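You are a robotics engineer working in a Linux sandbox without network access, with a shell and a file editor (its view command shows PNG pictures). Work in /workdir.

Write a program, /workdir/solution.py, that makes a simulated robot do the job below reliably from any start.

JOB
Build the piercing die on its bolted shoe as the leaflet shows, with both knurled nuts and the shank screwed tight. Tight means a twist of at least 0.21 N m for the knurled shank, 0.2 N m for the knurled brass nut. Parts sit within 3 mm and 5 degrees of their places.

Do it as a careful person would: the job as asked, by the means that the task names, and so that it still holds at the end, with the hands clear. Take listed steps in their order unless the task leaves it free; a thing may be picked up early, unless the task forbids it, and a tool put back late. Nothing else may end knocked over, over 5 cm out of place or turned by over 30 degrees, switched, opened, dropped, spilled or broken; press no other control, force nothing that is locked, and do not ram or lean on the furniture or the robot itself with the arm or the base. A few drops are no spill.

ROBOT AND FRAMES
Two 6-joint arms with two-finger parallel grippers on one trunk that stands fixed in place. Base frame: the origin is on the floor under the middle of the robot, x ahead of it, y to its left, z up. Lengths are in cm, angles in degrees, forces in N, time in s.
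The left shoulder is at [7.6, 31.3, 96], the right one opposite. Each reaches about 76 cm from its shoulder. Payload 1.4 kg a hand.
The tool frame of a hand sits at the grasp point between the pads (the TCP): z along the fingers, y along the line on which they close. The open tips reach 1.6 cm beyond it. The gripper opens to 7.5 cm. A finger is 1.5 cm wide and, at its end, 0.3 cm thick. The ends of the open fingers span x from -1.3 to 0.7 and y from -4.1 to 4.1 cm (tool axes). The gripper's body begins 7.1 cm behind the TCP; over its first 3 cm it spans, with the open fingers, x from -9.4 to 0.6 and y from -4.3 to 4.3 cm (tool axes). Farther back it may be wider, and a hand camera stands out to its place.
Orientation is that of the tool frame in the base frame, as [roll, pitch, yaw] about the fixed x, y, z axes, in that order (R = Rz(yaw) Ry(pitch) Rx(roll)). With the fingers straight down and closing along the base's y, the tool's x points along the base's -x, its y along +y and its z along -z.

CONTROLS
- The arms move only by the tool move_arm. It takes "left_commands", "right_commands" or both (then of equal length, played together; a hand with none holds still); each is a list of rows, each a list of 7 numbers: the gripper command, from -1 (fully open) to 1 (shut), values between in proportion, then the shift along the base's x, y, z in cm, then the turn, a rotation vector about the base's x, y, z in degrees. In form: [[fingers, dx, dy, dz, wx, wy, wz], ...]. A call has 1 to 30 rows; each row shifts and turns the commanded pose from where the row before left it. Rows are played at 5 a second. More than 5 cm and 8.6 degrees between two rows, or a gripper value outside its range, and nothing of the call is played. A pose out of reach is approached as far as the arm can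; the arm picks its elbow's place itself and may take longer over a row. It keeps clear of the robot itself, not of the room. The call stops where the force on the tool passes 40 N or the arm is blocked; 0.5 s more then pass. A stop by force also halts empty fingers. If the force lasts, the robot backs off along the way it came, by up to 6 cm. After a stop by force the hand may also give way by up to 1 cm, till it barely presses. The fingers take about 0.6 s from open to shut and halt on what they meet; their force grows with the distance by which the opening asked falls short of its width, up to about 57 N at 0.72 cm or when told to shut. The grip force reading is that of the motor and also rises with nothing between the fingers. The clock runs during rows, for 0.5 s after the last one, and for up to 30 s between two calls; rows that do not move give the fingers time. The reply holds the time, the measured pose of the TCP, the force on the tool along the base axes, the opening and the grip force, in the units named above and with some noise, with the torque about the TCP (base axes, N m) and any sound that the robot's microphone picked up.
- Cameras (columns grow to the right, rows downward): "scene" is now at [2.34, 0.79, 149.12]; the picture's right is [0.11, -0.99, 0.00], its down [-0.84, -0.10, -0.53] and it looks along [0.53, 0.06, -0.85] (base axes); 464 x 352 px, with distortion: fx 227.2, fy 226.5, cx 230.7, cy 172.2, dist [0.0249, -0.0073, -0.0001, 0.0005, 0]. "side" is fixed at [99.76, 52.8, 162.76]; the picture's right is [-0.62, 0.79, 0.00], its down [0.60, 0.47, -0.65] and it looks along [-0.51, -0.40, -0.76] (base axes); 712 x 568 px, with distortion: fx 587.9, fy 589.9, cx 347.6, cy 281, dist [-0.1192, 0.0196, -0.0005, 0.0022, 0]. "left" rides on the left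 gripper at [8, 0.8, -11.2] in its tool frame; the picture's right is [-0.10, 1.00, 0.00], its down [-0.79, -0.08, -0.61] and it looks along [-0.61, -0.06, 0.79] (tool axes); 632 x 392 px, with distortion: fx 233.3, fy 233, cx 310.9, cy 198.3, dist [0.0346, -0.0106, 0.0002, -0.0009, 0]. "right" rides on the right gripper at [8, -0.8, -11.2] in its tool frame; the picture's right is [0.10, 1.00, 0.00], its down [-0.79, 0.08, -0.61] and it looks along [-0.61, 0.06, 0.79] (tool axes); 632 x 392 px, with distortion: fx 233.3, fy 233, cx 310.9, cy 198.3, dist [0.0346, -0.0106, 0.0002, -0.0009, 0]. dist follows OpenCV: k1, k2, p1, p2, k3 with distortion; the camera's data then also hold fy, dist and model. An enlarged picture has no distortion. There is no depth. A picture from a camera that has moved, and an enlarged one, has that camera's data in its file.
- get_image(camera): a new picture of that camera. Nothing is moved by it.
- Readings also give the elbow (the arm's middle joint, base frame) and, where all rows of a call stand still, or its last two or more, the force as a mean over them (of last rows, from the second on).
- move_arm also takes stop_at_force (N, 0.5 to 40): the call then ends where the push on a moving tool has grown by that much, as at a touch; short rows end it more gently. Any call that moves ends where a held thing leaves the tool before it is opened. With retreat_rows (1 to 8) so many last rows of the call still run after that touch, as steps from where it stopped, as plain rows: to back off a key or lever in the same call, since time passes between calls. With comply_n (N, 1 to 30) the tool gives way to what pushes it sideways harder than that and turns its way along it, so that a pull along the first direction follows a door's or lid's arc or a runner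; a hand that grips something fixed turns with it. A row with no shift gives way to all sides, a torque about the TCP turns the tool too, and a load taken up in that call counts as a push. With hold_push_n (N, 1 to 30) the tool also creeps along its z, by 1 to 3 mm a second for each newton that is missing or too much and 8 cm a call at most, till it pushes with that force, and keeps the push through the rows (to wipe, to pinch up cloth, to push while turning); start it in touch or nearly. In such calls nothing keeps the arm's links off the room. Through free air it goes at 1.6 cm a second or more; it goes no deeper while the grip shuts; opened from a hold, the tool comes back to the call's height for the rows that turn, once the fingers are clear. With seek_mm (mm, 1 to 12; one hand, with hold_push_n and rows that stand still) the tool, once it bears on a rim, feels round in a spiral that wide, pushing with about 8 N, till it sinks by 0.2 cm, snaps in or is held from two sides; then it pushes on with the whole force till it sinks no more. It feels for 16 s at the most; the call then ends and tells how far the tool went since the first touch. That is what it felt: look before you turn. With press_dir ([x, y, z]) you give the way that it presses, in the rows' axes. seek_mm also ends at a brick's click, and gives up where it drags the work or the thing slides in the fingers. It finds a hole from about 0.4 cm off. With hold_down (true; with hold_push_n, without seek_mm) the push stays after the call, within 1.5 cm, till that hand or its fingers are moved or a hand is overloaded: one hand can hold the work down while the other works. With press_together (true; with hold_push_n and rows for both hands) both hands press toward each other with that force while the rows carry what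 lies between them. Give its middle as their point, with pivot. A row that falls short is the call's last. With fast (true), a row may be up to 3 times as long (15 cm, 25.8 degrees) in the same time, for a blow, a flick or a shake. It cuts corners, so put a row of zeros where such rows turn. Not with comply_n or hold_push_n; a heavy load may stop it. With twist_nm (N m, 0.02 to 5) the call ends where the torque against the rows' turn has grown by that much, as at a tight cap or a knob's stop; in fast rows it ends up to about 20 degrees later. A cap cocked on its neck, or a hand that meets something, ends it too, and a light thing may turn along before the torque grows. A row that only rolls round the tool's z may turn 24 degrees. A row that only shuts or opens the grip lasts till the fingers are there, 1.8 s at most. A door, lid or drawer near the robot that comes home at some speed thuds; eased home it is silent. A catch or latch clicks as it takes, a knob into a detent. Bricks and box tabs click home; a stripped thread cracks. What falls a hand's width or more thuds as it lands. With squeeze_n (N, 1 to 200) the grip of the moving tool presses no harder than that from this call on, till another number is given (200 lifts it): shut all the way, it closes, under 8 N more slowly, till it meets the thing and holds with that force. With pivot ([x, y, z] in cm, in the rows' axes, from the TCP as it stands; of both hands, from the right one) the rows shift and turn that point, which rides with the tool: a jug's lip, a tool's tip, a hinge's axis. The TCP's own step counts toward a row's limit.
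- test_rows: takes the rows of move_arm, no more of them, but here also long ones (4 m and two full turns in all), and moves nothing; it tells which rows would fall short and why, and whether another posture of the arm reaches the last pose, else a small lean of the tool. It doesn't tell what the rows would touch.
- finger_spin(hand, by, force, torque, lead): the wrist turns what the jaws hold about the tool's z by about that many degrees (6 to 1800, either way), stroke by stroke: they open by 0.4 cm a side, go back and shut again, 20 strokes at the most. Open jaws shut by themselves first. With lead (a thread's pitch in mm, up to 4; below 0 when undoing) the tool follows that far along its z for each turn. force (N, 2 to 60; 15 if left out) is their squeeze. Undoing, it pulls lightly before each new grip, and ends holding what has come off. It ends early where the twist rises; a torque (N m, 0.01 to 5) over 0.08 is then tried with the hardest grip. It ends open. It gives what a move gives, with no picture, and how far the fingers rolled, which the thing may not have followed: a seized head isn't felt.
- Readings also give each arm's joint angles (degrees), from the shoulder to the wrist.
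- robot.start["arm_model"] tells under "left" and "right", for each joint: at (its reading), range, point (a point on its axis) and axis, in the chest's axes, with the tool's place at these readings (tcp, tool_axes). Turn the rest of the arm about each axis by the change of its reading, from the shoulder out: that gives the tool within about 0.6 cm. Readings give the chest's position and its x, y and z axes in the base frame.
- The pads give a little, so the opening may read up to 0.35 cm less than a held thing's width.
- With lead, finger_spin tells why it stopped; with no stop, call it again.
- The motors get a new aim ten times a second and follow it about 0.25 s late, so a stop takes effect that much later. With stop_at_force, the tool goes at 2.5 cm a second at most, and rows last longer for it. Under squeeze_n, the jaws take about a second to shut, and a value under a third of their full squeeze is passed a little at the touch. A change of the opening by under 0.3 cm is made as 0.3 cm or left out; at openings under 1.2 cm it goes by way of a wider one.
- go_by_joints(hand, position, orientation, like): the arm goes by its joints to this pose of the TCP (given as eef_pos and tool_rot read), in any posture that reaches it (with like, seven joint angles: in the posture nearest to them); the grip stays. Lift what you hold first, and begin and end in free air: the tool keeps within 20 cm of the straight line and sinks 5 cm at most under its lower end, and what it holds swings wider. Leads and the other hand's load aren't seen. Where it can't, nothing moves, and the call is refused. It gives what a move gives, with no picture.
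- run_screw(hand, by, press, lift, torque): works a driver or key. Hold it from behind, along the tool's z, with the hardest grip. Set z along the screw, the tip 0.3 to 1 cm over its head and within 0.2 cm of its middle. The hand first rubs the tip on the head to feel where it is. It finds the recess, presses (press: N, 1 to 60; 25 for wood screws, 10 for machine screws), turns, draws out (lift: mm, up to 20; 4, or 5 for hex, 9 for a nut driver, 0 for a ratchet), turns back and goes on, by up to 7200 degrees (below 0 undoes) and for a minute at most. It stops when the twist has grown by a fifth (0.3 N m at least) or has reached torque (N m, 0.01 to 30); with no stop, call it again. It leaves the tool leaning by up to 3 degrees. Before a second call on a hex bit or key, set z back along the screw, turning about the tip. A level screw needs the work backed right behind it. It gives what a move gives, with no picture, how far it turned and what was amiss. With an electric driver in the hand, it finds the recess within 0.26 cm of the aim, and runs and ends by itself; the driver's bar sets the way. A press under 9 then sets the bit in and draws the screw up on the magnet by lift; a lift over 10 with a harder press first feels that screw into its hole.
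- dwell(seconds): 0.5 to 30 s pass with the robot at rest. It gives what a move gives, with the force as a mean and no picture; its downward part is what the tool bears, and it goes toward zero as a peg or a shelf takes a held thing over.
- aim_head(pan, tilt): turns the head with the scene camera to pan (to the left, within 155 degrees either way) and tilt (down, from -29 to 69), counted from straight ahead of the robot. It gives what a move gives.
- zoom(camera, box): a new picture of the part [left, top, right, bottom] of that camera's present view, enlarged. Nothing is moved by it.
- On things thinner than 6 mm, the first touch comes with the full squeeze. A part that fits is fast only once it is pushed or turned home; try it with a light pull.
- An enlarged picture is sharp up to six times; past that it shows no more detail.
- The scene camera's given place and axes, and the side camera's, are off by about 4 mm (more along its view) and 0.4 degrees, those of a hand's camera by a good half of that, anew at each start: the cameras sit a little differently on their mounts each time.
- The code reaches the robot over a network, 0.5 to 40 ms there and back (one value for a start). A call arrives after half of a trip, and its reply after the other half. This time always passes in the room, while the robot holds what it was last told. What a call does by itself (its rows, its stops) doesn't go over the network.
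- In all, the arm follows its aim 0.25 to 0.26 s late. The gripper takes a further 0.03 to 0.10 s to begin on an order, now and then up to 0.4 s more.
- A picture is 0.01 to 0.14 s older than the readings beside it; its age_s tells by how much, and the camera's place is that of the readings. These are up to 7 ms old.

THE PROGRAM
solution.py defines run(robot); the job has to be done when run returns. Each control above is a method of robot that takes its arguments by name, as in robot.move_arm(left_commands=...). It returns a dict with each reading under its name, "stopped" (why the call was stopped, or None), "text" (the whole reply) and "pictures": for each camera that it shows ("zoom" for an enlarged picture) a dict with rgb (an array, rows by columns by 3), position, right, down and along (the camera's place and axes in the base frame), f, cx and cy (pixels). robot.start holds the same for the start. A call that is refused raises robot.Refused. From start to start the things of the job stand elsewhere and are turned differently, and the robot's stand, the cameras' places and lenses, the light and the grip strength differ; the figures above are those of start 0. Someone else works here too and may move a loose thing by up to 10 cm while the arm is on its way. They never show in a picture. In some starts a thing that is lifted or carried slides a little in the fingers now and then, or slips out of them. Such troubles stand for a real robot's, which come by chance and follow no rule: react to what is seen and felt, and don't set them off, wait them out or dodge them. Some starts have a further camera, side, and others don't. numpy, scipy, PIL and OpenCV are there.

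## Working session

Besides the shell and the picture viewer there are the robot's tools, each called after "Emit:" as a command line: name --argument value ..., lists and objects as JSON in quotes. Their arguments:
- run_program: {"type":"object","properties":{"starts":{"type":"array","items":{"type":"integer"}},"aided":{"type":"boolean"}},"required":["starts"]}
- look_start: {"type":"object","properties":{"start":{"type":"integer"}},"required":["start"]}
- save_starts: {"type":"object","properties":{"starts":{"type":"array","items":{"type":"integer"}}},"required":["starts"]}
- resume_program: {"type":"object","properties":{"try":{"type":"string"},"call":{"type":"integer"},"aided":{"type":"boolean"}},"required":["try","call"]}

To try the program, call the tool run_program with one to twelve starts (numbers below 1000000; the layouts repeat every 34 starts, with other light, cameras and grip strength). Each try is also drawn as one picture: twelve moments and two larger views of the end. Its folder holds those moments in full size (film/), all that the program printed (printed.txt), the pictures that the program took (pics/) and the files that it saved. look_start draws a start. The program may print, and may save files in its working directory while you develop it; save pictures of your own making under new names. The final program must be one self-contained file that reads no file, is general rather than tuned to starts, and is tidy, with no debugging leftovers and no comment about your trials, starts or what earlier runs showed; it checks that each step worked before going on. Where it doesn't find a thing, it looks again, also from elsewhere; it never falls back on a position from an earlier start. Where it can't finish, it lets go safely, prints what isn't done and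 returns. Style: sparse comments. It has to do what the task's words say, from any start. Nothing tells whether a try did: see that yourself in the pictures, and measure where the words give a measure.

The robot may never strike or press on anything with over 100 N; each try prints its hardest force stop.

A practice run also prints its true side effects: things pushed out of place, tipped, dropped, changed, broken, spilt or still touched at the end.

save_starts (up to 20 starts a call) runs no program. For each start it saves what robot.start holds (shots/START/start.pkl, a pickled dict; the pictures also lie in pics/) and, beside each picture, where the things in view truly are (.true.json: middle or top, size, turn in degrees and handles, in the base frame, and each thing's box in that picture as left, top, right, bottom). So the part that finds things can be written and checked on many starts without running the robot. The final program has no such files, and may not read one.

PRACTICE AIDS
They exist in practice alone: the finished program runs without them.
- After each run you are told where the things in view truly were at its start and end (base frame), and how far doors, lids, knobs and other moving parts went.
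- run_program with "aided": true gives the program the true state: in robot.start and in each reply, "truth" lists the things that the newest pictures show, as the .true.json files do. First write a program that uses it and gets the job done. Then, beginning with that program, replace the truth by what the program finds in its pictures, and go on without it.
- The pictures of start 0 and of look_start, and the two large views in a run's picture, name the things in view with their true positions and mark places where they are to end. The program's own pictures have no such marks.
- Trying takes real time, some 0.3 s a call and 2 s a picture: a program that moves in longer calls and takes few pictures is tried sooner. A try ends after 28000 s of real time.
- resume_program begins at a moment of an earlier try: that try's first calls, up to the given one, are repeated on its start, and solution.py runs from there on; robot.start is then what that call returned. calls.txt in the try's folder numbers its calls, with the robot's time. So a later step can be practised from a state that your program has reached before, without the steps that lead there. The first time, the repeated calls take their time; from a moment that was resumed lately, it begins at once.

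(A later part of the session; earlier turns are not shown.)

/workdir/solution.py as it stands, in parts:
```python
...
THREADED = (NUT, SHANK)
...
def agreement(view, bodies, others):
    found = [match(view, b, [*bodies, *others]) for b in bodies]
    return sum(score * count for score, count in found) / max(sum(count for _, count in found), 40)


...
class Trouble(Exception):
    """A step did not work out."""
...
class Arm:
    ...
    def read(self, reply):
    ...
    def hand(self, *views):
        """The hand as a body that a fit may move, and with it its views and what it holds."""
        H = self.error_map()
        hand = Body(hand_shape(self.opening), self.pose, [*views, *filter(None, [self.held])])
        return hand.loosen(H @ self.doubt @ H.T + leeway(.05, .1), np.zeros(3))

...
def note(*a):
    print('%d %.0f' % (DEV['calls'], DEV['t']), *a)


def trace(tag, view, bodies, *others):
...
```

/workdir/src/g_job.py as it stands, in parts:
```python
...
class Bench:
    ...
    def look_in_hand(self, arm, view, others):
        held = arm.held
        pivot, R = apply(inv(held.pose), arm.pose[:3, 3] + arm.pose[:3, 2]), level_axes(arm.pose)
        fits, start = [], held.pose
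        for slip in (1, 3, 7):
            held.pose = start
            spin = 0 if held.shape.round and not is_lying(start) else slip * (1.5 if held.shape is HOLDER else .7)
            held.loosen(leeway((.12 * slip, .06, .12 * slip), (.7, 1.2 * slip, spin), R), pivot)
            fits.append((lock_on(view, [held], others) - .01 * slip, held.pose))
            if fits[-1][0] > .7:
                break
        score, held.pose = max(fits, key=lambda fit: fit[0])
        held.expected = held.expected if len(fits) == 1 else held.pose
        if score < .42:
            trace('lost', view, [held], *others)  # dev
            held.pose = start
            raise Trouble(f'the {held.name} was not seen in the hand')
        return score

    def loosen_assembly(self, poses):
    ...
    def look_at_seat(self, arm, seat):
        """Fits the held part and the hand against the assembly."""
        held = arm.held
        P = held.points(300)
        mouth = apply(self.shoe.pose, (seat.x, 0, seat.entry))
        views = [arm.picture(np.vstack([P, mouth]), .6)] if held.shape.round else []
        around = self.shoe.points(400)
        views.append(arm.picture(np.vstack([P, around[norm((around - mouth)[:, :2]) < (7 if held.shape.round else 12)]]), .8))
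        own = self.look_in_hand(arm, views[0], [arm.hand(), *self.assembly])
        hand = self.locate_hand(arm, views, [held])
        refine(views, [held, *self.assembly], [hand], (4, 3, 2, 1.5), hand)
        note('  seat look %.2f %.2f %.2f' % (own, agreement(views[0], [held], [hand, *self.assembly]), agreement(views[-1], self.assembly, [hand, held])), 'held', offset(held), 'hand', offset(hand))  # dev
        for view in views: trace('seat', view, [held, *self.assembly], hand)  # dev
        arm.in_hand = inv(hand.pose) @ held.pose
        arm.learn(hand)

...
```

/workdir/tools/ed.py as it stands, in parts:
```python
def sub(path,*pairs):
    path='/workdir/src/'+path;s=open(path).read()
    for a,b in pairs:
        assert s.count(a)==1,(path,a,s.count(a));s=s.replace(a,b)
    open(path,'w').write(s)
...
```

```bash
cd /workdir && cat src/h_job.py
```

```text
PATIENCE = 3000


class Job(Bench):
    """The handling of the parts."""

    # ------------------------------------------------------------ taking and setting down

    def widest_opening(self, body, pose):
        """The opening that leaves the fingers the most room, both to a part and to the things around it."""
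        room, width = self.room(body), body.shape.grip.width
        return max(np.minimum(width + np.array([3, 2, 1.2, .8]), WIDEST),
                   key=lambda w: min((w - width) / 2, np.r_[-1, MARGINS][room.clearance(pose[None], w)[0]]) + .01 * w * (w < width + 1.3))

    def take(self, body, carry):
        """Grips and lifts a part, unless it turns out to lie otherwise than was planned."""
        arm, shape, goal = carry.arm, body.shape, carry.start @ carry.grasp
        opening = max(self.widest_opening(body, goal), shape.grip.width + 1.2)
        cloud, sink = hand_cloud(WIDEST)
        close = min(body.points()[:, 2].max() - apply(goal, TIP * Z)[2] + .9, 2.4)
        above = max(-(self.room().gap(apply(goal, cloud)) - sink).min() + 2.5, close + 1.5)
        self.hover(arm, goal, above, WIDEST)
        arm.set_opening(opening)
        for height in [above] + [4.5] * int(above > 7.5) + [close] * 3:
            if height < above:
                arm.glide(shifted(goal, height * Z), 2.5)
            way = goal - arm.pose
            change = self.look_at(arm, body, .6 if height == above else .1)
            if change is None:
                return False
            goal = change @ goal
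            if height == close and norm((goal - arm.pose - way)[:3, 3]) < .35:
                break
        R, spare, spin = level_axes(goal), (opening - shape.grip.width) / 2, 3 if shape.round else 1.5
        arm.trim(shifted(goal, close * Z), strictness((.3, .25 * spare, .6), (1.5, 2, spin), R), TIP * Z, 2)
        arm.glide(goal, .8, touching=True)
        arm.trim(goal, strictness((.2, .15, .12), (1.5, 2, spin), R), TIP * Z, 3)
        note('  before grip', difference(goal, arm.pose, TIP * Z))  # dev
        if norm(difference(goal, arm.pose, TIP * Z)[:3]) > .7:
            self.withdraw(arm, body)
            self.distrust(body, False)
            raise Trouble(f'the fingers did not get around the {body.name}')
        arm.work_fingers(0)
        note('  gripped', arm.opening, arm.reply[arm.name + '_grasp_force'], difference(goal, arm.pose, TIP * Z))  # dev
        if not -.45 < arm.opening - shape.grip.width < .25:
            self.withdraw(arm, body, opening)
            self.distrust(body, False)
            raise Trouble(f'the fingers missed the {body.name}')
        found = inv(arm.pose) @ goal @ inv(carry.grasp)
        pads = apply(inv(found), Z) * (shape in (BLOCK, STRIPPER), 0, 1)
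        across = found[:3, 1] if shape in (BLOCK, STRIPPER) else np.cross(found[:3, 2], np.cross(Y, found[:3, 2]))
        squared = nudged(found, np.r_[0, 0, 0, turn_of(swing(across * np.sign(across[1]), Y))], apply(found, pads))
        arm.held, arm.in_hand = body, shifted(squared, -Y * apply(squared, pads)[1])
        self.loose.remove(body)
        arm.bear(shape.weight)
        if not arm.glide(shifted(arm.pose, 3.2 * Z), 1.2, touching=shape in (PILLAR, PUNCH)):
            raise Trouble(f'the {body.name} could not be lifted')
        return True

    def let_go(self, arm):
        body = arm.held
        arm.bear(0.0)
        arm.held = None
        self.withdraw(arm, body, self.widest_opening(body, arm.pose))

    def withdraw(self, arm, body, opening=None):
        level = arm.pose[2, 3] + max(body.points()[:, 2].max() - apply(arm.pose, TIP * Z)[2] + 1.2, 2)
        for _ in range(2):
            if arm.pose[2, 3] < level - .7:
                arm.follow(arm.sweep([arm.q, lifted(arm, arm.q, arm.pose[2, 3] + 1.2), lifted(arm, arm.q, level)]), opening=opening)

    def set_down(self, arm, end):
        body = arm.held
        self.hover(arm, end @ inv(arm.in_hand), 3)
        with suppress(Trouble):
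            self.look_in_hand(arm, arm.picture(body.points(200), 1.2), [arm.hand()])
        arm.in_hand = inv(arm.pose) @ body.pose
        goal = end @ inv(arm.in_hand)
        arm.glide(shifted(goal, .6 * Z))
        for depth in (.3, .8):
            arm.glide(shifted(goal, -depth * Z), .4, touching=True)
            note('  set down', difference(goal, arm.pose))  # dev
            if arm.pose[2, 3] - goal[2, 3] > .2 - depth:
                break
        place = body.middle
        self.let_go(arm)
        body.pose = end if is_lying(end) or not body.shape.round else flat(*end[:2, 3], TABLE)
        body.pose = shifted(body.pose, (place - apply(end, body.shape.middle)) * (1, 1, 0))
        self.loose.append(body)

    def put_away(self, arm):
        """Sets a held part down on an open place."""
        relays = relay_stations(self.room(), self.corners, [arm], arm.held, inv(arm.in_hand)[None], arm.held.shape.round)
        cost, _, _, end = min((relay.choice() for relay in relays), key=lambda choice: choice[0], default=[np.inf] * 4)
        if np.isinf(cost):
            raise Trouble(f'there is no place to set the {arm.held.name} down')
        self.set_down(arm, end)

    def shove(self, body):
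        """Pushes a part that cannot be taken to a better place."""
        for arm, joints in self.stands(body.middle, (22, 28, 34), 20)[:1]:
            self.travel(arm, joints, WIDEST)
            if self.look_at(arm, body, .6) is None:
                return
        plan = plan_shove(self.room(body), self.room(), self.corners, self.arms, body)
        if not plan:
            self.distrust(body, True)
            raise Trouble(f'the {body.name} is out of reach')
        arm, first, last = plan
        note('SHOVE', body.name, arm.name, first[:3, 3], last[:3, 3], first[:3, 2])  # dev
        self.hover(arm, first, 3, 0)
        for depth in (.6, 1.2):
            arm.glide(shifted(first, -depth * Z), .7, touching=True)
            if arm.pose[2, 3] - first[2, 3] > .25 - depth:
                break
        level = Z * np.clip(arm.pose[2, 3] - .2 - first[2, 3], -1, .2)
        arm.glide(shifted(last, level), .5, touching=True)
        arm.glide(shifted(arm.pose, unit(first[:3, 3] - last[:3, 3]) * .5 + 2.5 * Z))
        self.loose.remove(body)
        self.survey()

    # ------------------------------------------------------------ putting parts in

    def mouth(self, seat, like):
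        return self.guided(seat, seat.entry, like)

    def aim(self, arm, mouth, height, exact):
        """The pose from which a dip brings the held part into a mouth, and the weights for a miss of it."""
        shape, q = arm.held.shape, arm.joints_for(mouth @ inv(arm.in_hand))
        step, way = arm.shoulder_way(q, arm.in_hand[:3, 3])
        weights = strictness((exact, exact, .35), (1.2, 1.2, 8) if shape.round else (1.2, 1.2, np.degrees(exact / shape.radius) * 1.2))
        return arm.pose_at(q + height * step), weights @ (np.eye(6) - np.outer(way * (1, 1, 0, 1, 1, 1), np.eye(6)[2]))

    def enter(self, arm, seat, like):
        """Dips the held part at the mouth of its seat till it sinks in, aiming anew and then also nearer and farther."""
        exact, travel = .03 if seat.shape in (PIN, PUNCH) else .06, seat.entry - seat.z - seat.drop
        self.travel(arm, arm.joints_for(shifted(self.mouth(seat, like), (2.5 if seat.shape is HOLDER else 1.8) * Z) @ inv(arm.in_hand)))
        self.look_at_seat(arm, seat)
        arm.glide(self.aim(arm, self.mouth(seat, like), .9, exact)[0], 1)
        for attempt, beyond in enumerate((0, 0, .07, -.07, 0, .15, -.15, 0)):
            for _ in range(3 if attempt or exact < .05 or seat.shape is SHANK else 1):
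                self.look_at_seat(arm, seat)
                mouth, foot = shifted(self.mouth(seat, like), beyond * level_axes(arm.pose)[:, 0]), arm.in_hand[:3, 3]
                goal, weights = self.aim(arm, mouth, .75, exact)
                note('  hover', difference(goal, arm.pose, foot), '%.1f' % norm(weights @ difference(arm.pose, goal, foot)))  # dev
                if norm(weights @ difference(arm.pose, goal, foot)) < 1.3:
                    break
                arm.trim(goal, weights, foot, 5)
                note('  steered', difference(goal, arm.pose, foot), '%.1f' % norm(weights @ difference(arm.pose, goal, foot)))  # dev
            for depth in (.7, 1.3) if travel > .6 else (.8,):
                arm.dip(arm.held.position[2] - mouth[2, 3] + depth, foot)
                note('  dipped', difference(mouth, arm.held.pose))  # dev
                if travel > .6 and arm.held.position[2] - mouth[2, 3] < -.5:
                    return
            self.look_at_seat(arm, seat)
            miss = difference(self.mouth(seat, like), arm.held.pose)
            note('  probed', miss)  # dev
            if miss[2] < -min(.45, travel - .18) and norm(miss[:2]) < .25:
                return
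            arm.dip(miss[2] - .75, foot)
        raise Trouble(f'the {seat.shape.name} did not go in')

    def insert(self, arm, seat, like):
        """Brings the held part down to its seat, rocking it where it sticks, and lets it go."""
        body = arm.held
        self.enter(arm, seat, like)
        mouth = self.mouth(seat, like)
        home = shifted(mouth, (seat.z + seat.drop - seat.entry) * Z)
        for press, *rock in ((.1, 0, 0), (.8, 0, 0), (.5, 1.5, 0), (.5, 0, 1.5), (.5, -1.5, 0), (.5, 0, -1.5)):
            if body.position[2] - home[2, 3] > .3:
                pose = nudged(shifted(home, -press * Z), np.r_[0, 0, 0, rock, 0], mouth[:3, 3])
                arm.follow(arm.line(pose @ inv(arm.in_hand), .8, arm.in_hand[:3, 3]), touching=True)
                note('  lowered', difference(home, body.pose), arm.reply['stopped'] or '')  # dev
                if body.position[2] > max(mouth[2, 3] - .6, home[2, 3] + .6):
                    raise Trouble(f'the {body.name} stuck at the mouth of its seat')
        self.pending = body
        self.let_go(arm)

    def press(self, seat):
        """Presses the pending part down with the finger tips, where it stands highest."""
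        body, grip = self.pending, seat.shape.grip
        high_end = 0 if body.shape.round else np.clip(body.pose[2, 0] * 200, -1, 1) * min(.7 * body.shape.high[0], 5)
        home = shifted(self.guided(seat, seat.z, body.pose), body.pose[:3, 0] * high_end)
        grasps = np.array([upright_grasp(grip.face, tilt) for tilt in range(-10, 31, 5)])
        poses = frame(home[:3, 3]) @ hinge(2, heading(home[:3, 0]) + np.arange(0, 360, 15 if body.shape.round else 90))
        rise = body.position[2] - home[2, 3] + 1.5
        cost, k, g, pose = Station(self.room(body), self.arms, grasps, shifted(poses, .15 * Z), grip.straddle, rise).choice()
        note('  PRESS', cost)  # dev
        if np.isfinite(cost):
            arm, goal = self.arms[k], shifted(pose, -.15 * Z) @ grasps[g]
            self.hover(arm, goal, max(rise, seat.entry - seat.z - grip.face + 1.5), grip.straddle)
            self.measure(arm, seat, [rise - 1.5], .5)
            arm.trim(shifted(goal, (arm.pose[2, 3] - goal[2, 3]) * Z), strictness((.12, .12, .5), (2, 2, 5)), TIP * Z)
            arm.glide(shifted(goal, -1.2 * Z), .6, touching=True)
            note('  pressed', difference(goal, arm.pose, TIP * Z))  # dev
            self.withdraw(arm, body)
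            arm.work_fingers(max(grip.width + 1, 4))

    def screw(self, seat, height):
        """Turns the pending part down by its knurl with a light grip, and then with the hardest till the fingers slip."""
        body, knurl, place = self.pending, 2 * seat.shape.high[0], self.seat_pose(seat)[:3, 3]
        opening, room = knurl + 1.6, self.room(body)
        (_, run), arm = max(((stroke_poses(room, arm, place, opening), arm) for arm in self.arms), key=lambda o: o[0][0] - 6 * o[1].parked)
        if len(run) < 12:
            raise Trouble(f'the {body.name} cannot be turned')
        note('  SCREW', arm.name, len(run), 'tilt %.0f' % angle(run[0][:3, 2], -Z), 'elbow %.0f' % arm.joints_for(run)[:, 2].min())  # dev

        def poses():
            lifts = max(height + .1 - KNURL_TIP, 0) - .002 * np.arange(len(run))
            return np.array([shifted(T, (body.position - place) * (1, 1, 0) + lift * Z) for T, lift in zip(run, lifts)])

        turns, heights, torques, firm, around = len(run) * STROKE_STEP / 360, [], [], False, False
        while len(heights) * turns < 16:
            if not around:
                self.hover(arm, poses()[0], body.shape.high[2] + .8, opening)
                self.measure(arm, seat, [height], .45)
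                arm.glide(poses()[0])
            arm.trim(poses()[0], strictness((.3, .25, .2), (3, 3, 10), level_axes(run[0])), TIP * Z, 2)
            seen = self.measure(arm, seat, [height], .45)
            height = height if seen is None else seen
            heights.append(height)
            earlier = heights[:-int(2.5 / turns + 1)]
            stalled = bool(earlier) and height > earlier[-1] - .1
            if stalled and len(torques) > 16:
                self.withdraw(arm, body)
                if np.median(torques[-12:]) > .24:
                    return
                raise Trouble(f'the {body.name} does not run down its thread')
            firm, path = firm or stalled or height < .14, arm.joints_for(poses())
            step = 10 if firm else len(path)
            for k in range(0, len(path) - 4, step):
                torque = arm.twist(path[k:k + step + 1], None if k else 0 if firm else knurl - .25, not firm)
                note('  stroke', len(heights), k, 'firm' * int(firm), 'torque %.2f' % (-9 if torque is None else torque), arm.opening, arm.reply[arm.name + '_grasp_force'], arm.lag)  # dev
                around = torque is not None and arm.opening > knurl - .4
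                if not around:
                    self.withdraw(arm, body, arm.opening + .6)
                    break
                torques += [torque] * int(firm)
                if sum(torque > .38 for torque in torques) > 1 or sum(torque > .32 for torque in torques) > 2:
                    return self.withdraw(arm, body, opening)
            if around:
                arm.follow([*path[norm(path - arm.q).argmin():2:-6], path[0]], opening=opening, fast=not arm.adrift)
        self.withdraw(arm, body)
        raise Trouble(f'the {body.name} did not get tight')

    def overhang(self, face):
        """How far a face of the holder stands out from where it belongs."""
        holder = self.built[HOLDER_SEAT]
        return (apply(inv(self.seat_pose(HOLDER_SEAT, holder.pose)) @ holder.pose, face.mark) - face.mark) @ face.out

    def nudge(self, face):
        holder = self.built[HOLDER_SEAT]
        out, marks = holder.pose[:3, :3] @ face.out, np.vstack([holder.points(40), self.shoe.points(40)])
        plan = plan_nudge(self.room(), self.arms, apply(holder.pose, face.points), out, holder.position[2] + 1.4, marks)
        if not plan:
            return
        arm, start = plan
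        note('  NUDGE', arm.name, out, start[:3, 3], 'tilt %.0f' % angle(start[:3, 2], -Z), 'elbow %.0f' % arm.joints_for(start)[2], 'x', start[:3, 0])  # dev
        self.hover(arm, start, 3, 0)
        self.look_at_assembly(arm)
        push = .5
        arm.glide(start, 1)
        while self.overhang(face) > .05 and push < 3 and not arm.halted:
            push += max(self.overhang(face), .2)
            arm.glide(shifted(start, -push * out), .5, touching=True)
            self.look_at_assembly(arm)
            note('  nudged %.2f' % push, np.array([self.overhang(f) for f in FACES[::2]]), difference(start, arm.pose, TIP * Z))  # dev
        arm.glide(start, 1)
        arm.glide(shifted(start, 3 * Z))

    def centre_holder(self, tolerance, tries):
        """Pushes the holder back over the shoe, from where the pillars' play has let it go. Tells how far off it remains."""
        for attempt in range(tries + 1):
            self.inspect()
            face = max(FACES, key=self.overhang)
            note('  HOLDER off', np.array([self.overhang(f) for f in FACES[::2]]))  # dev
            if attempt == tries or self.overhang(face) < tolerance:
                return self.overhang(face)
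            self.nudge(face)

    # ------------------------------------------------------------ the steps

    def choose(self, seat):
        """The part to take next on the way to filling a seat, and its carry, or None if it cannot be taken."""
        options = []
        for body in [b for b in self.loose if b.shape is seat.shape]:
            for other in self.loose:
                if other.middle[2] > body.middle[2] and other is not body and body.distance(other.points() - .3 * Z).min() < -.1:
                    return other, plan_carry(self.room(other), self.corners, self.arms, other)
            room = self.room(body)
            options.append((body, plan_carry(room, self.corners, self.arms, body, partial(seat_station, room, self.arms, seat, self.seat_pose(seat)))))
        # A part that has fallen onto the assembly goes first.
        return min(options, key=lambda o: (self.shoe.distance(o[0].middle * (1, 1, 0) + Z * (TABLE + .5)) > 0, o[1].cost if o[1] else np.inf))

    def bring(self, seat):
        for _ in range(10):
            body, carry = self.choose(seat)
            if not carry:
                self.shove(body)
                continue
            note(body.name.upper(), seat.x, carry.arm.name, 'cost %.1f' % carry.cost, 'tilt %.0f' % heading((-carry.grasp[2, 2], carry.grasp[0, 2])), 'elbow %.0f/%.0f' % tuple(carry.arm.joints_for(T @ carry.grasp)[2] for T in (carry.start, carry.end)), body.position, body.axis, 'final' if carry.final else carry.end[:3, 3])  # dev
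            if self.take(body, carry):
                if carry.final:
                    return self.insert(carry.arm, seat, carry.end)
                self.set_down(carry.arm, carry.end)
        raise Trouble(f'the {seat.shape.name} could not be brought to its seat')

    def fit(self, seat):
        if seat.shape in self.missing() and not self.pending:
            self.look_around(seat.shape, self.mishap)
        if not self.pending and seat.shape in self.missing():
            self.pending = Body(seat.shape, self.seat_pose(seat))
        if not self.pending:
            if seat.shape is PUNCH and max(map(self.overhang, FACES)) > .17:
                self.centre_holder(.17, 2)
            self.bring(seat)
        height = self.check(seat)
        checkpoint(self)  # dev
        if seat.shape in THREADED and height < seat.drop + .3:
            self.screw(seat, height)
            height = self.check(seat)
        for limit in (.2, .25) * (seat.shape not in THREADED):
            # A punch lands on the stripper if the holder is off centre.
            if height > limit and seat.shape is PUNCH:
                self.centre_holder(.08, 2)
                height = self.check(seat)
            if height > limit:
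                self.press(seat)
                height = self.check(seat)
        if height > .33:
            if seat.shape not in THREADED or height > seat.drop:
                self.loose.append(self.pending)
                self.pending = None
            raise Trouble(f'the {seat.shape.name} stands {10 * height:.0f} mm high')
        self.built[seat], self.pending, self.ghosts = self.pending, None, []

    def finish(self):
        if self.centre_holder(.13, 5) > .2:
            raise Trouble('the holder stands off centre')
        self.finished = True

    def free_hands(self):
        for arm in self.arms:
            if arm.held:
                self.put_away(arm)
            elif arm.opening > .25 and arm.reply[arm.name + '_grasp_force'] > 5:
                arm.work_fingers(arm.opening + 1.4)
            self.park(arm)

    def persist(self, step):
        """Does a step; after a mishap it frees the hands, looks anew and comes from another side."""
        self.mishap = self.shoe.position
        for attempt in range(10):
            if max(arm.reply['t'] for arm in self.arms) > PATIENCE:
                raise Trouble('the job has taken too long')
            self.favour = turn(Z * 140 * attempt) @ X * (attempt > 1)
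            try:
                if attempt:
                    self.free_hands()
                    self.survey()
                return step()
            except Exception as trouble:
                print(f'Trying again: {trouble}')
                note('TROUBLE', '' if isinstance(trouble, Trouble) else traceback.format_exc())  # dev
                self.mishap = next((arm.pose[:3, 3] for arm in self.arms if not arm.parked), self.mishap)
        raise Trouble('a step failed ten times')

    def build(self):
        for seat in SEATS:
            if seat not in self.built:  # dev
                self.persist(partial(self.fit, seat))  # dev
            checkpoint(self)  # dev
            continue  # dev
            self.persist(partial(self.fit, seat))
        self.persist(self.finish)


def run(robot):
    job = Job(robot)
    try:
        job.prepare()
        job.build()
    except Exception as trouble:
        print(f'Stopped: {trouble}')
    for _ in range(3):
        with suppress(Exception):
            job.free_hands()
    undone = [seat.shape.name for seat in SEATS if seat not in job.built] + ['centring of the holder'] * (not job.finished)
    print('Not done: ' + ', '.join(undone) if undone else 'The die is built, with both nuts and the shank tight.')
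```

```bash
cd /workdir && cat > /tmp/e1.py <<'EOF'
exec(open('/workdir/tools/ed.py').read())
sub('g_job.py',
 ("        own = self.look_in_hand(arm, views[0], [arm.hand(), *self.assembly])\n", "        self.look_in_hand(arm, views[0], [arm.hand(), *self.assembly])\n"),
 ("'  seat look %.2f %.2f %.2f' % (own, agreement(", "'  seat look %.2f %.2f' % (agreement("),
 ("            raise Trouble(f'the {held.name} was not seen in the hand')\n        return score\n", "            raise Trouble(f'the {held.name} was not seen in the hand')\n"),
)
sub('h_job.py',
 ("        for limit in (.2, .25) * (seat.shape not in THREADED):\n", "        for limit in () if seat.shape in THREADED else (.2, .25):\n"),
)
EOF
python3 /tmp/e1.py && python3 tools/build.py final && cp solution.py /tmp/final_check.py && python3 -m pyflakes /tmp/final_check.py; python3 - <<'EOF'
import ast,re
src=open('/tmp/final_check.py').read()
t=ast.parse(src)
names=set()
for n in ast.walk(t):
    if isinstance(n,(ast.FunctionDef,ast.ClassDef)): names.add(n.name)
    if isinstance(n,ast.Name) and isinstance(n.ctx,ast.Store): names.add(n.id)
    if isinstance(n,ast.Attribute) and isinstance(n.ctx,ast.Store): names.add(n.attr)
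    if isinstance(n,ast.arg): names.add(n.arg)
    if isinstance(n,ast.alias): names.add(n.asname or n.name)
for k in sorted(names):
    if len(re.findall(r'\b'+re.escape(k)+r'\b',src))<2: print('once',k)
print(len(src.splitlines()), max(map(len,src.splitlines())), sum(len(l)>140 for l in src.splitlines()))
print([l for l in src.splitlines() if 'dev' in l or 'note(' in l or 'trace(' in l or 'checkpoint' in l])
EOF
python3 tools/build.py x_try && (python3 tools/fake.py 3 | tail -3) && python3 tools/build.py x_drop && rm -f resume.txt; cp -r src /tmp/src_022
```

```text
2308 lines
2308 162 8
['        return np.trace(self.joint_doubt[3:6, 3:6]) > 3']
2441 lines
3 t 892 pics 219 calls 644
2484 lines
python3.13: No module named pyflakes
```

Emit:
run_program --starts '[104,108,111,118]' --aided false

```text
start 104: the program ran to its end; ended at 1191 s after 1113 calls; force stops 0; side effects: wj die spring0 was dropped, not set down; wj die bush1 was dropped, not set down; wj die pillar1 was dropped, not set down; picture: runs/022_start104/film.png
truly, at the start (base frame, cm): black die block middle [42.4, 44.4, 74.8], turned -84.0 degrees; yellow stripper plate middle [36.7, 24.9, 74.4], turned -117.0 degrees; short locating pin middle [34.6, 24.2, 75.8], turned 15.0 degrees; red punch holder middle [35.1, -9.6, 76.2], turned -73.0 degrees; black backing disc middle [26.8, -41.4, 74.4], turned -7.0 degrees; guide pillar middle [53.9, 36.9, 80.0], turned -86.0 degrees; steel die button middle [24.7, 1.2, 74.8], turned 108.0 degrees; green spacer middle [49.6, 44.9, 74.5], turned 100.0 degrees; blue die spring middle [46.2, -16.6, 76.6], turned 109.0 degrees; brass guide bush middle [55.6, -50.2, 75.2], turned 29.0 degrees; piercing punch middle [54.5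, 27.4, 77.2], turned -86.0 degrees; guide pillar middle [54.2, 31.9, 80.0], turned -86.0 degrees; steel die button middle [45.6, 18.7, 74.8], turned -39.0 degrees; green spacer middle [61.2, 39.0, 74.5], turned 97.0 degrees; blue die spring middle [50.0, -42.5, 76.6], turned 93.0 degrees; brass guide bush middle [51.9, -15.2, 75.2], turned 85.0 degrees
truly, at the end (base frame, cm): black die block middle [45.0, 0.0, 77.2], turned -89.0 degrees; yellow stripper plate middle [44.9, 0.1, 79.4], turned -90.0 degrees; short locating pin middle [45.0, 0.1, 77.9], turned -131.0 degrees; red punch holder middle [45.0, -0.2, 84.6], turned -90.0 degrees; black backing disc middle [26.8, -41.4, 74.4], turned -7.0 degrees; guide pillar middle [45.0, -8.6, 79.8], turned -133.0 degrees; steel die button middle [45.1, -1.6, 77.2], turned -105.0 degrees; green spacer middle [45.0, -4.0, 78.5], turned 0.0 degrees; blue die spring middle [45.0, 8.4, 79.0], turned -161.0 degrees; brass guide bush middle [45.0, 8.3, 82.8], turned 89.0 degrees; piercing punch middle [54.3, 27.6, 77.3], turned -99.0 degrees; guide pillar middle [45.0, 8.4, 79.8], turned -51.0 degrees; steel die button middle [44.9, 1.7, 77.2], turned -72.0 degrees; green spacer middle [44.9, 4.0, 78.5], turned -14.0 degrees; blue die spring middle [45.0, -8.6, 79.0], turned 166.0 degrees; brass guide bush middle [45.0, -8.6, 82.8], turned -84.0 degrees

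start 108: the program ran to its end; ended at 1155 s after 1071 calls; force stops 0; side effects: none; picture: runs/022_start108/film.png
truly, at the start (base frame, cm): black die block middle [46.1, 43.8, 74.8], turned 12.0 degrees; yellow stripper plate middle [36.2, 9.3, 74.4], turned -122.0 degrees; short locating pin middle [39.4, 35.9, 75.0], turned 125.0 degrees; red punch holder middle [30.6, -37.1, 76.2], turned 75.0 degrees; black backing disc middle [40.2, -56.1, 74.4], turned 16.0 degrees; guide pillar middle [52.8, 34.6, 80.0], turned -103.0 degrees; steel die button middle [49.5, 12.0, 74.8], turned -145.0 degrees; green spacer middle [32.9, 31.8, 74.5], turned 176.0 degrees; blue die spring middle [51.9, -42.5, 76.6], turned -123.0 degrees; brass guide bush middle [56.7, -28.1, 75.2], turned 31.0 degrees; piercing punch middle [50.7, 25.3, 77.2], turned -103.0 degrees; guide pillar middle [51.7, 29.7, 80.0], turned -103.0 degrees; steel die button middle [53.3, 6.0, 74.8], turned 83.0 degrees; green spacer middle [38.2, 29.2, 74.5], turned 29.0 degrees; blue die spring middle [34.6, -13.4, 76.6], turned -47.0 degrees; brass guide bush middle [41.5, -31.7, 75.2], turned -165.0 degrees
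truly, at the end (base frame, cm): black die block middle [45.0, -4.9, 77.2], turned -90.0 degrees; yellow stripper plate middle [45.1, -5.0, 79.4], turned -90.0 degrees; short locating pin middle [45.0, -4.9, 77.9], turned -143.0 degrees; red punch holder middle [31.6, -37.3, 76.2], turned 75.0 degrees; black backing disc middle [40.2, -56.1, 74.4], turned 16.0 degrees; guide pillar middle [45.0, 3.5, 79.8], turned -168.0 degrees; steel die button middle [45.0, -6.6, 77.2], turned 52.0 degrees; green spacer middle [45.1, -1.0, 78.5], turned -107.0 degrees; blue die spring middle [45.1, -13.5, 79.0], turned 93.0 degrees; brass guide bush middle [45.0, -13.7, 82.8], turned 8.0 degrees; piercing punch middle [50.7, 25.3, 77.2], turned -103.0 degrees; guide pillar middle [45.0, -13.6, 79.8], turned 148.0 degrees; steel die button middle [45.0, -3.4, 77.2], turned -80.0 degrees; green spacer middle [45.0, -9.0, 78.5], turned -19.0 degrees; blue die spring middle [45.0, 3.4, 79.0], turned 141.0 degrees; brass guide bush middle [44.9, 3.5, 82.8], turned 86.0 degrees

start 111: the program ran to its end; ended at 1053 s after 551 calls; force stops 0; side effects: none; picture: runs/022_start111/film.png
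truly, at the start (base frame, cm): black die block middle [44.6, 23.2, 74.8], turned 173.0 degrees; yellow stripper plate middle [44.6, 41.9, 74.4], turned 46.0 degrees; short locating pin middle [52.6, 39.3, 75.0], turned 155.0 degrees; red punch holder middle [41.2, -22.6, 76.2], turned -56.0 degrees; black backing disc middle [37.5, -39.8, 74.4], turned -151.0 degrees; guide pillar middle [65.2, 32.1, 80.0], turned -93.0 degrees; steel die button middle [39.1, 0.8, 74.8], turned -131.0 degrees; green spacer middle [64.2, 8.4, 74.5], turned -8.0 degrees; blue die spring middle [45.7, -42.4, 76.6], turned -35.0 degrees; brass guide bush middle [55.2, -45.5, 75.2], turned 125.0 degrees; piercing punch middle [64.7, 22.6, 77.2], turned -93.0 degrees; guide pillar middle [64.9, 27.1, 80.0], turned -93.0 degrees; steel die button middle [50.8, 30.3, 74.8], turned 83.0 degrees; green spacer middle [51.0, 14.8, 74.5], turned 36.0 degrees; blue die spring middle [62.6, -21.6, 76.6], turned 44.0 degrees; brass guide bush middle [54.2, -37.1, 75.2], turned -162.0 degrees
truly, at the end (base frame, cm): black die block middle [44.6, 23.2, 74.8], turned 173.0 degrees; yellow stripper plate middle [44.6, 41.9, 74.4], turned 46.0 degrees; short locating pin middle [52.6, 39.3, 75.0], turned 155.0 degrees; red punch holder middle [41.2, -22.6, 76.2], turned -56.0 degrees; black backing disc middle [37.5, -39.8, 74.4], turned -151.0 degrees; guide pillar middle [65.2, 32.1, 80.0], turned -93.0 degrees; steel die button middle [39.1, 0.8, 74.8], turned -131.0 degrees; green spacer middle [64.2, 8.4, 74.5], turned -8.0 degrees; blue die spring middle [45.7, -42.4, 76.6], turned -35.0 degrees; brass guide bush middle [55.2, -45.5, 75.2], turned 125.0 degrees; piercing punch middle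 [64.7, 22.6, 77.2], turned -93.0 degrees; guide pillar middle [65.7, 25.8, 82.2], turned -96.0 degrees; steel die button middle [50.8, 30.3, 74.8], turned 83.0 degrees; green spacer middle [51.0, 14.8, 74.5], turned 36.0 degrees; blue die spring middle [62.6, -21.6, 76.6], turned 44.0 degrees; brass guide bush middle [54.2, -37.1, 75.2], turned -162.0 degrees

start 118: the program ran to its end; ended at 771 s after 735 calls; force stops 0; side effects: wj die disc was dropped, not set down; wj die spring1 was dropped, not set down; wj die bush0 was dropped, not set down; wj die holder was dropped, not set down; wj die shank was dropped, not set down; picture: runs/022_start118/film.png
truly, at the start (base frame, cm): black die block middle [35.1, -8.5, 74.8], turned 119.0 degrees; yellow stripper plate middle [31.6, 32.8, 74.4], turned 43.0 degrees; short locating pin middle [57.0, 39.3, 75.0], turned 61.0 degrees; red punch holder middle [37.9, -50.9, 76.2], turned 81.0 degrees; black backing disc middle [33.0, -26.2, 74.4], turned -2.0 degrees; guide pillar middle [50.1, 31.1, 80.0], turned -88.0 degrees; steel die button middle [43.4, 12.1, 74.8], turned 169.0 degrees; green spacer middle [29.1, 13.0, 74.5], turned 51.0 degrees; blue die spring middle [57.4, -6.2, 76.6], turned -72.0 degrees; brass guide bush middle [55.0, -12.5, 75.2], turned 99.0 degrees; piercing punch middle [50.4, 21.6, 77.2], turned -88.0 degrees; guide pillar middle [50.3, 26.1, 80.0], turned -88.0 degrees; steel die button middle [63.7, 33.3, 74.8], turned -169.0 degrees; green spacer middle [29.1, 21.6, 74.5], turned 97.0 degrees; blue die spring middle [52.7, -23.9, 76.6], turned 10.0 degrees; brass guide bush middle [42.0, -22.0, 75.2], turned 108.0 degrees
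truly, at the end (base frame, cm): black die block middle [35.1, -8.5, 74.8], turned 119.0 degrees; yellow stripper plate middle [31.6, 32.8, 74.4], turned 43.0 degrees; short locating pin middle [57.0, 39.3, 75.0], turned 61.0 degrees; red punch holder middle [45.1, -5.0, 84.6], turned -90.0 degrees; black backing disc middle [45.2, -5.0, 85.0], turned 123.0 degrees; guide pillar middle [45.0, -13.5, 79.8], turned 161.0 degrees; steel die button middle [43.4, 12.1, 74.8], turned 169.0 degrees; green spacer middle [29.1, 13.0, 74.5], turned 51.0 degrees; blue die spring middle [45.1, 3.4, 79.0], turned 78.0 degrees; brass guide bush middle [45.2, 3.5, 82.8], turned 102.0 degrees; piercing punch middle [45.2, -6.6, 81.9], turned 103.0 degrees; guide pillar middle [45.1, 3.5, 79.8], turned -69.0 degrees; steel die button middle [63.7, 33.3, 74.8], turned -169.0 degrees; green spacer middle [29.1, 21.6, 74.5], turned 97.0 degrees; blue die spring middle [44.9, -13.5, 79.0], turned -150.0 degrees; brass guide bush middle [45.1, -13.5, 82.8], turned -162.0 degrees
```

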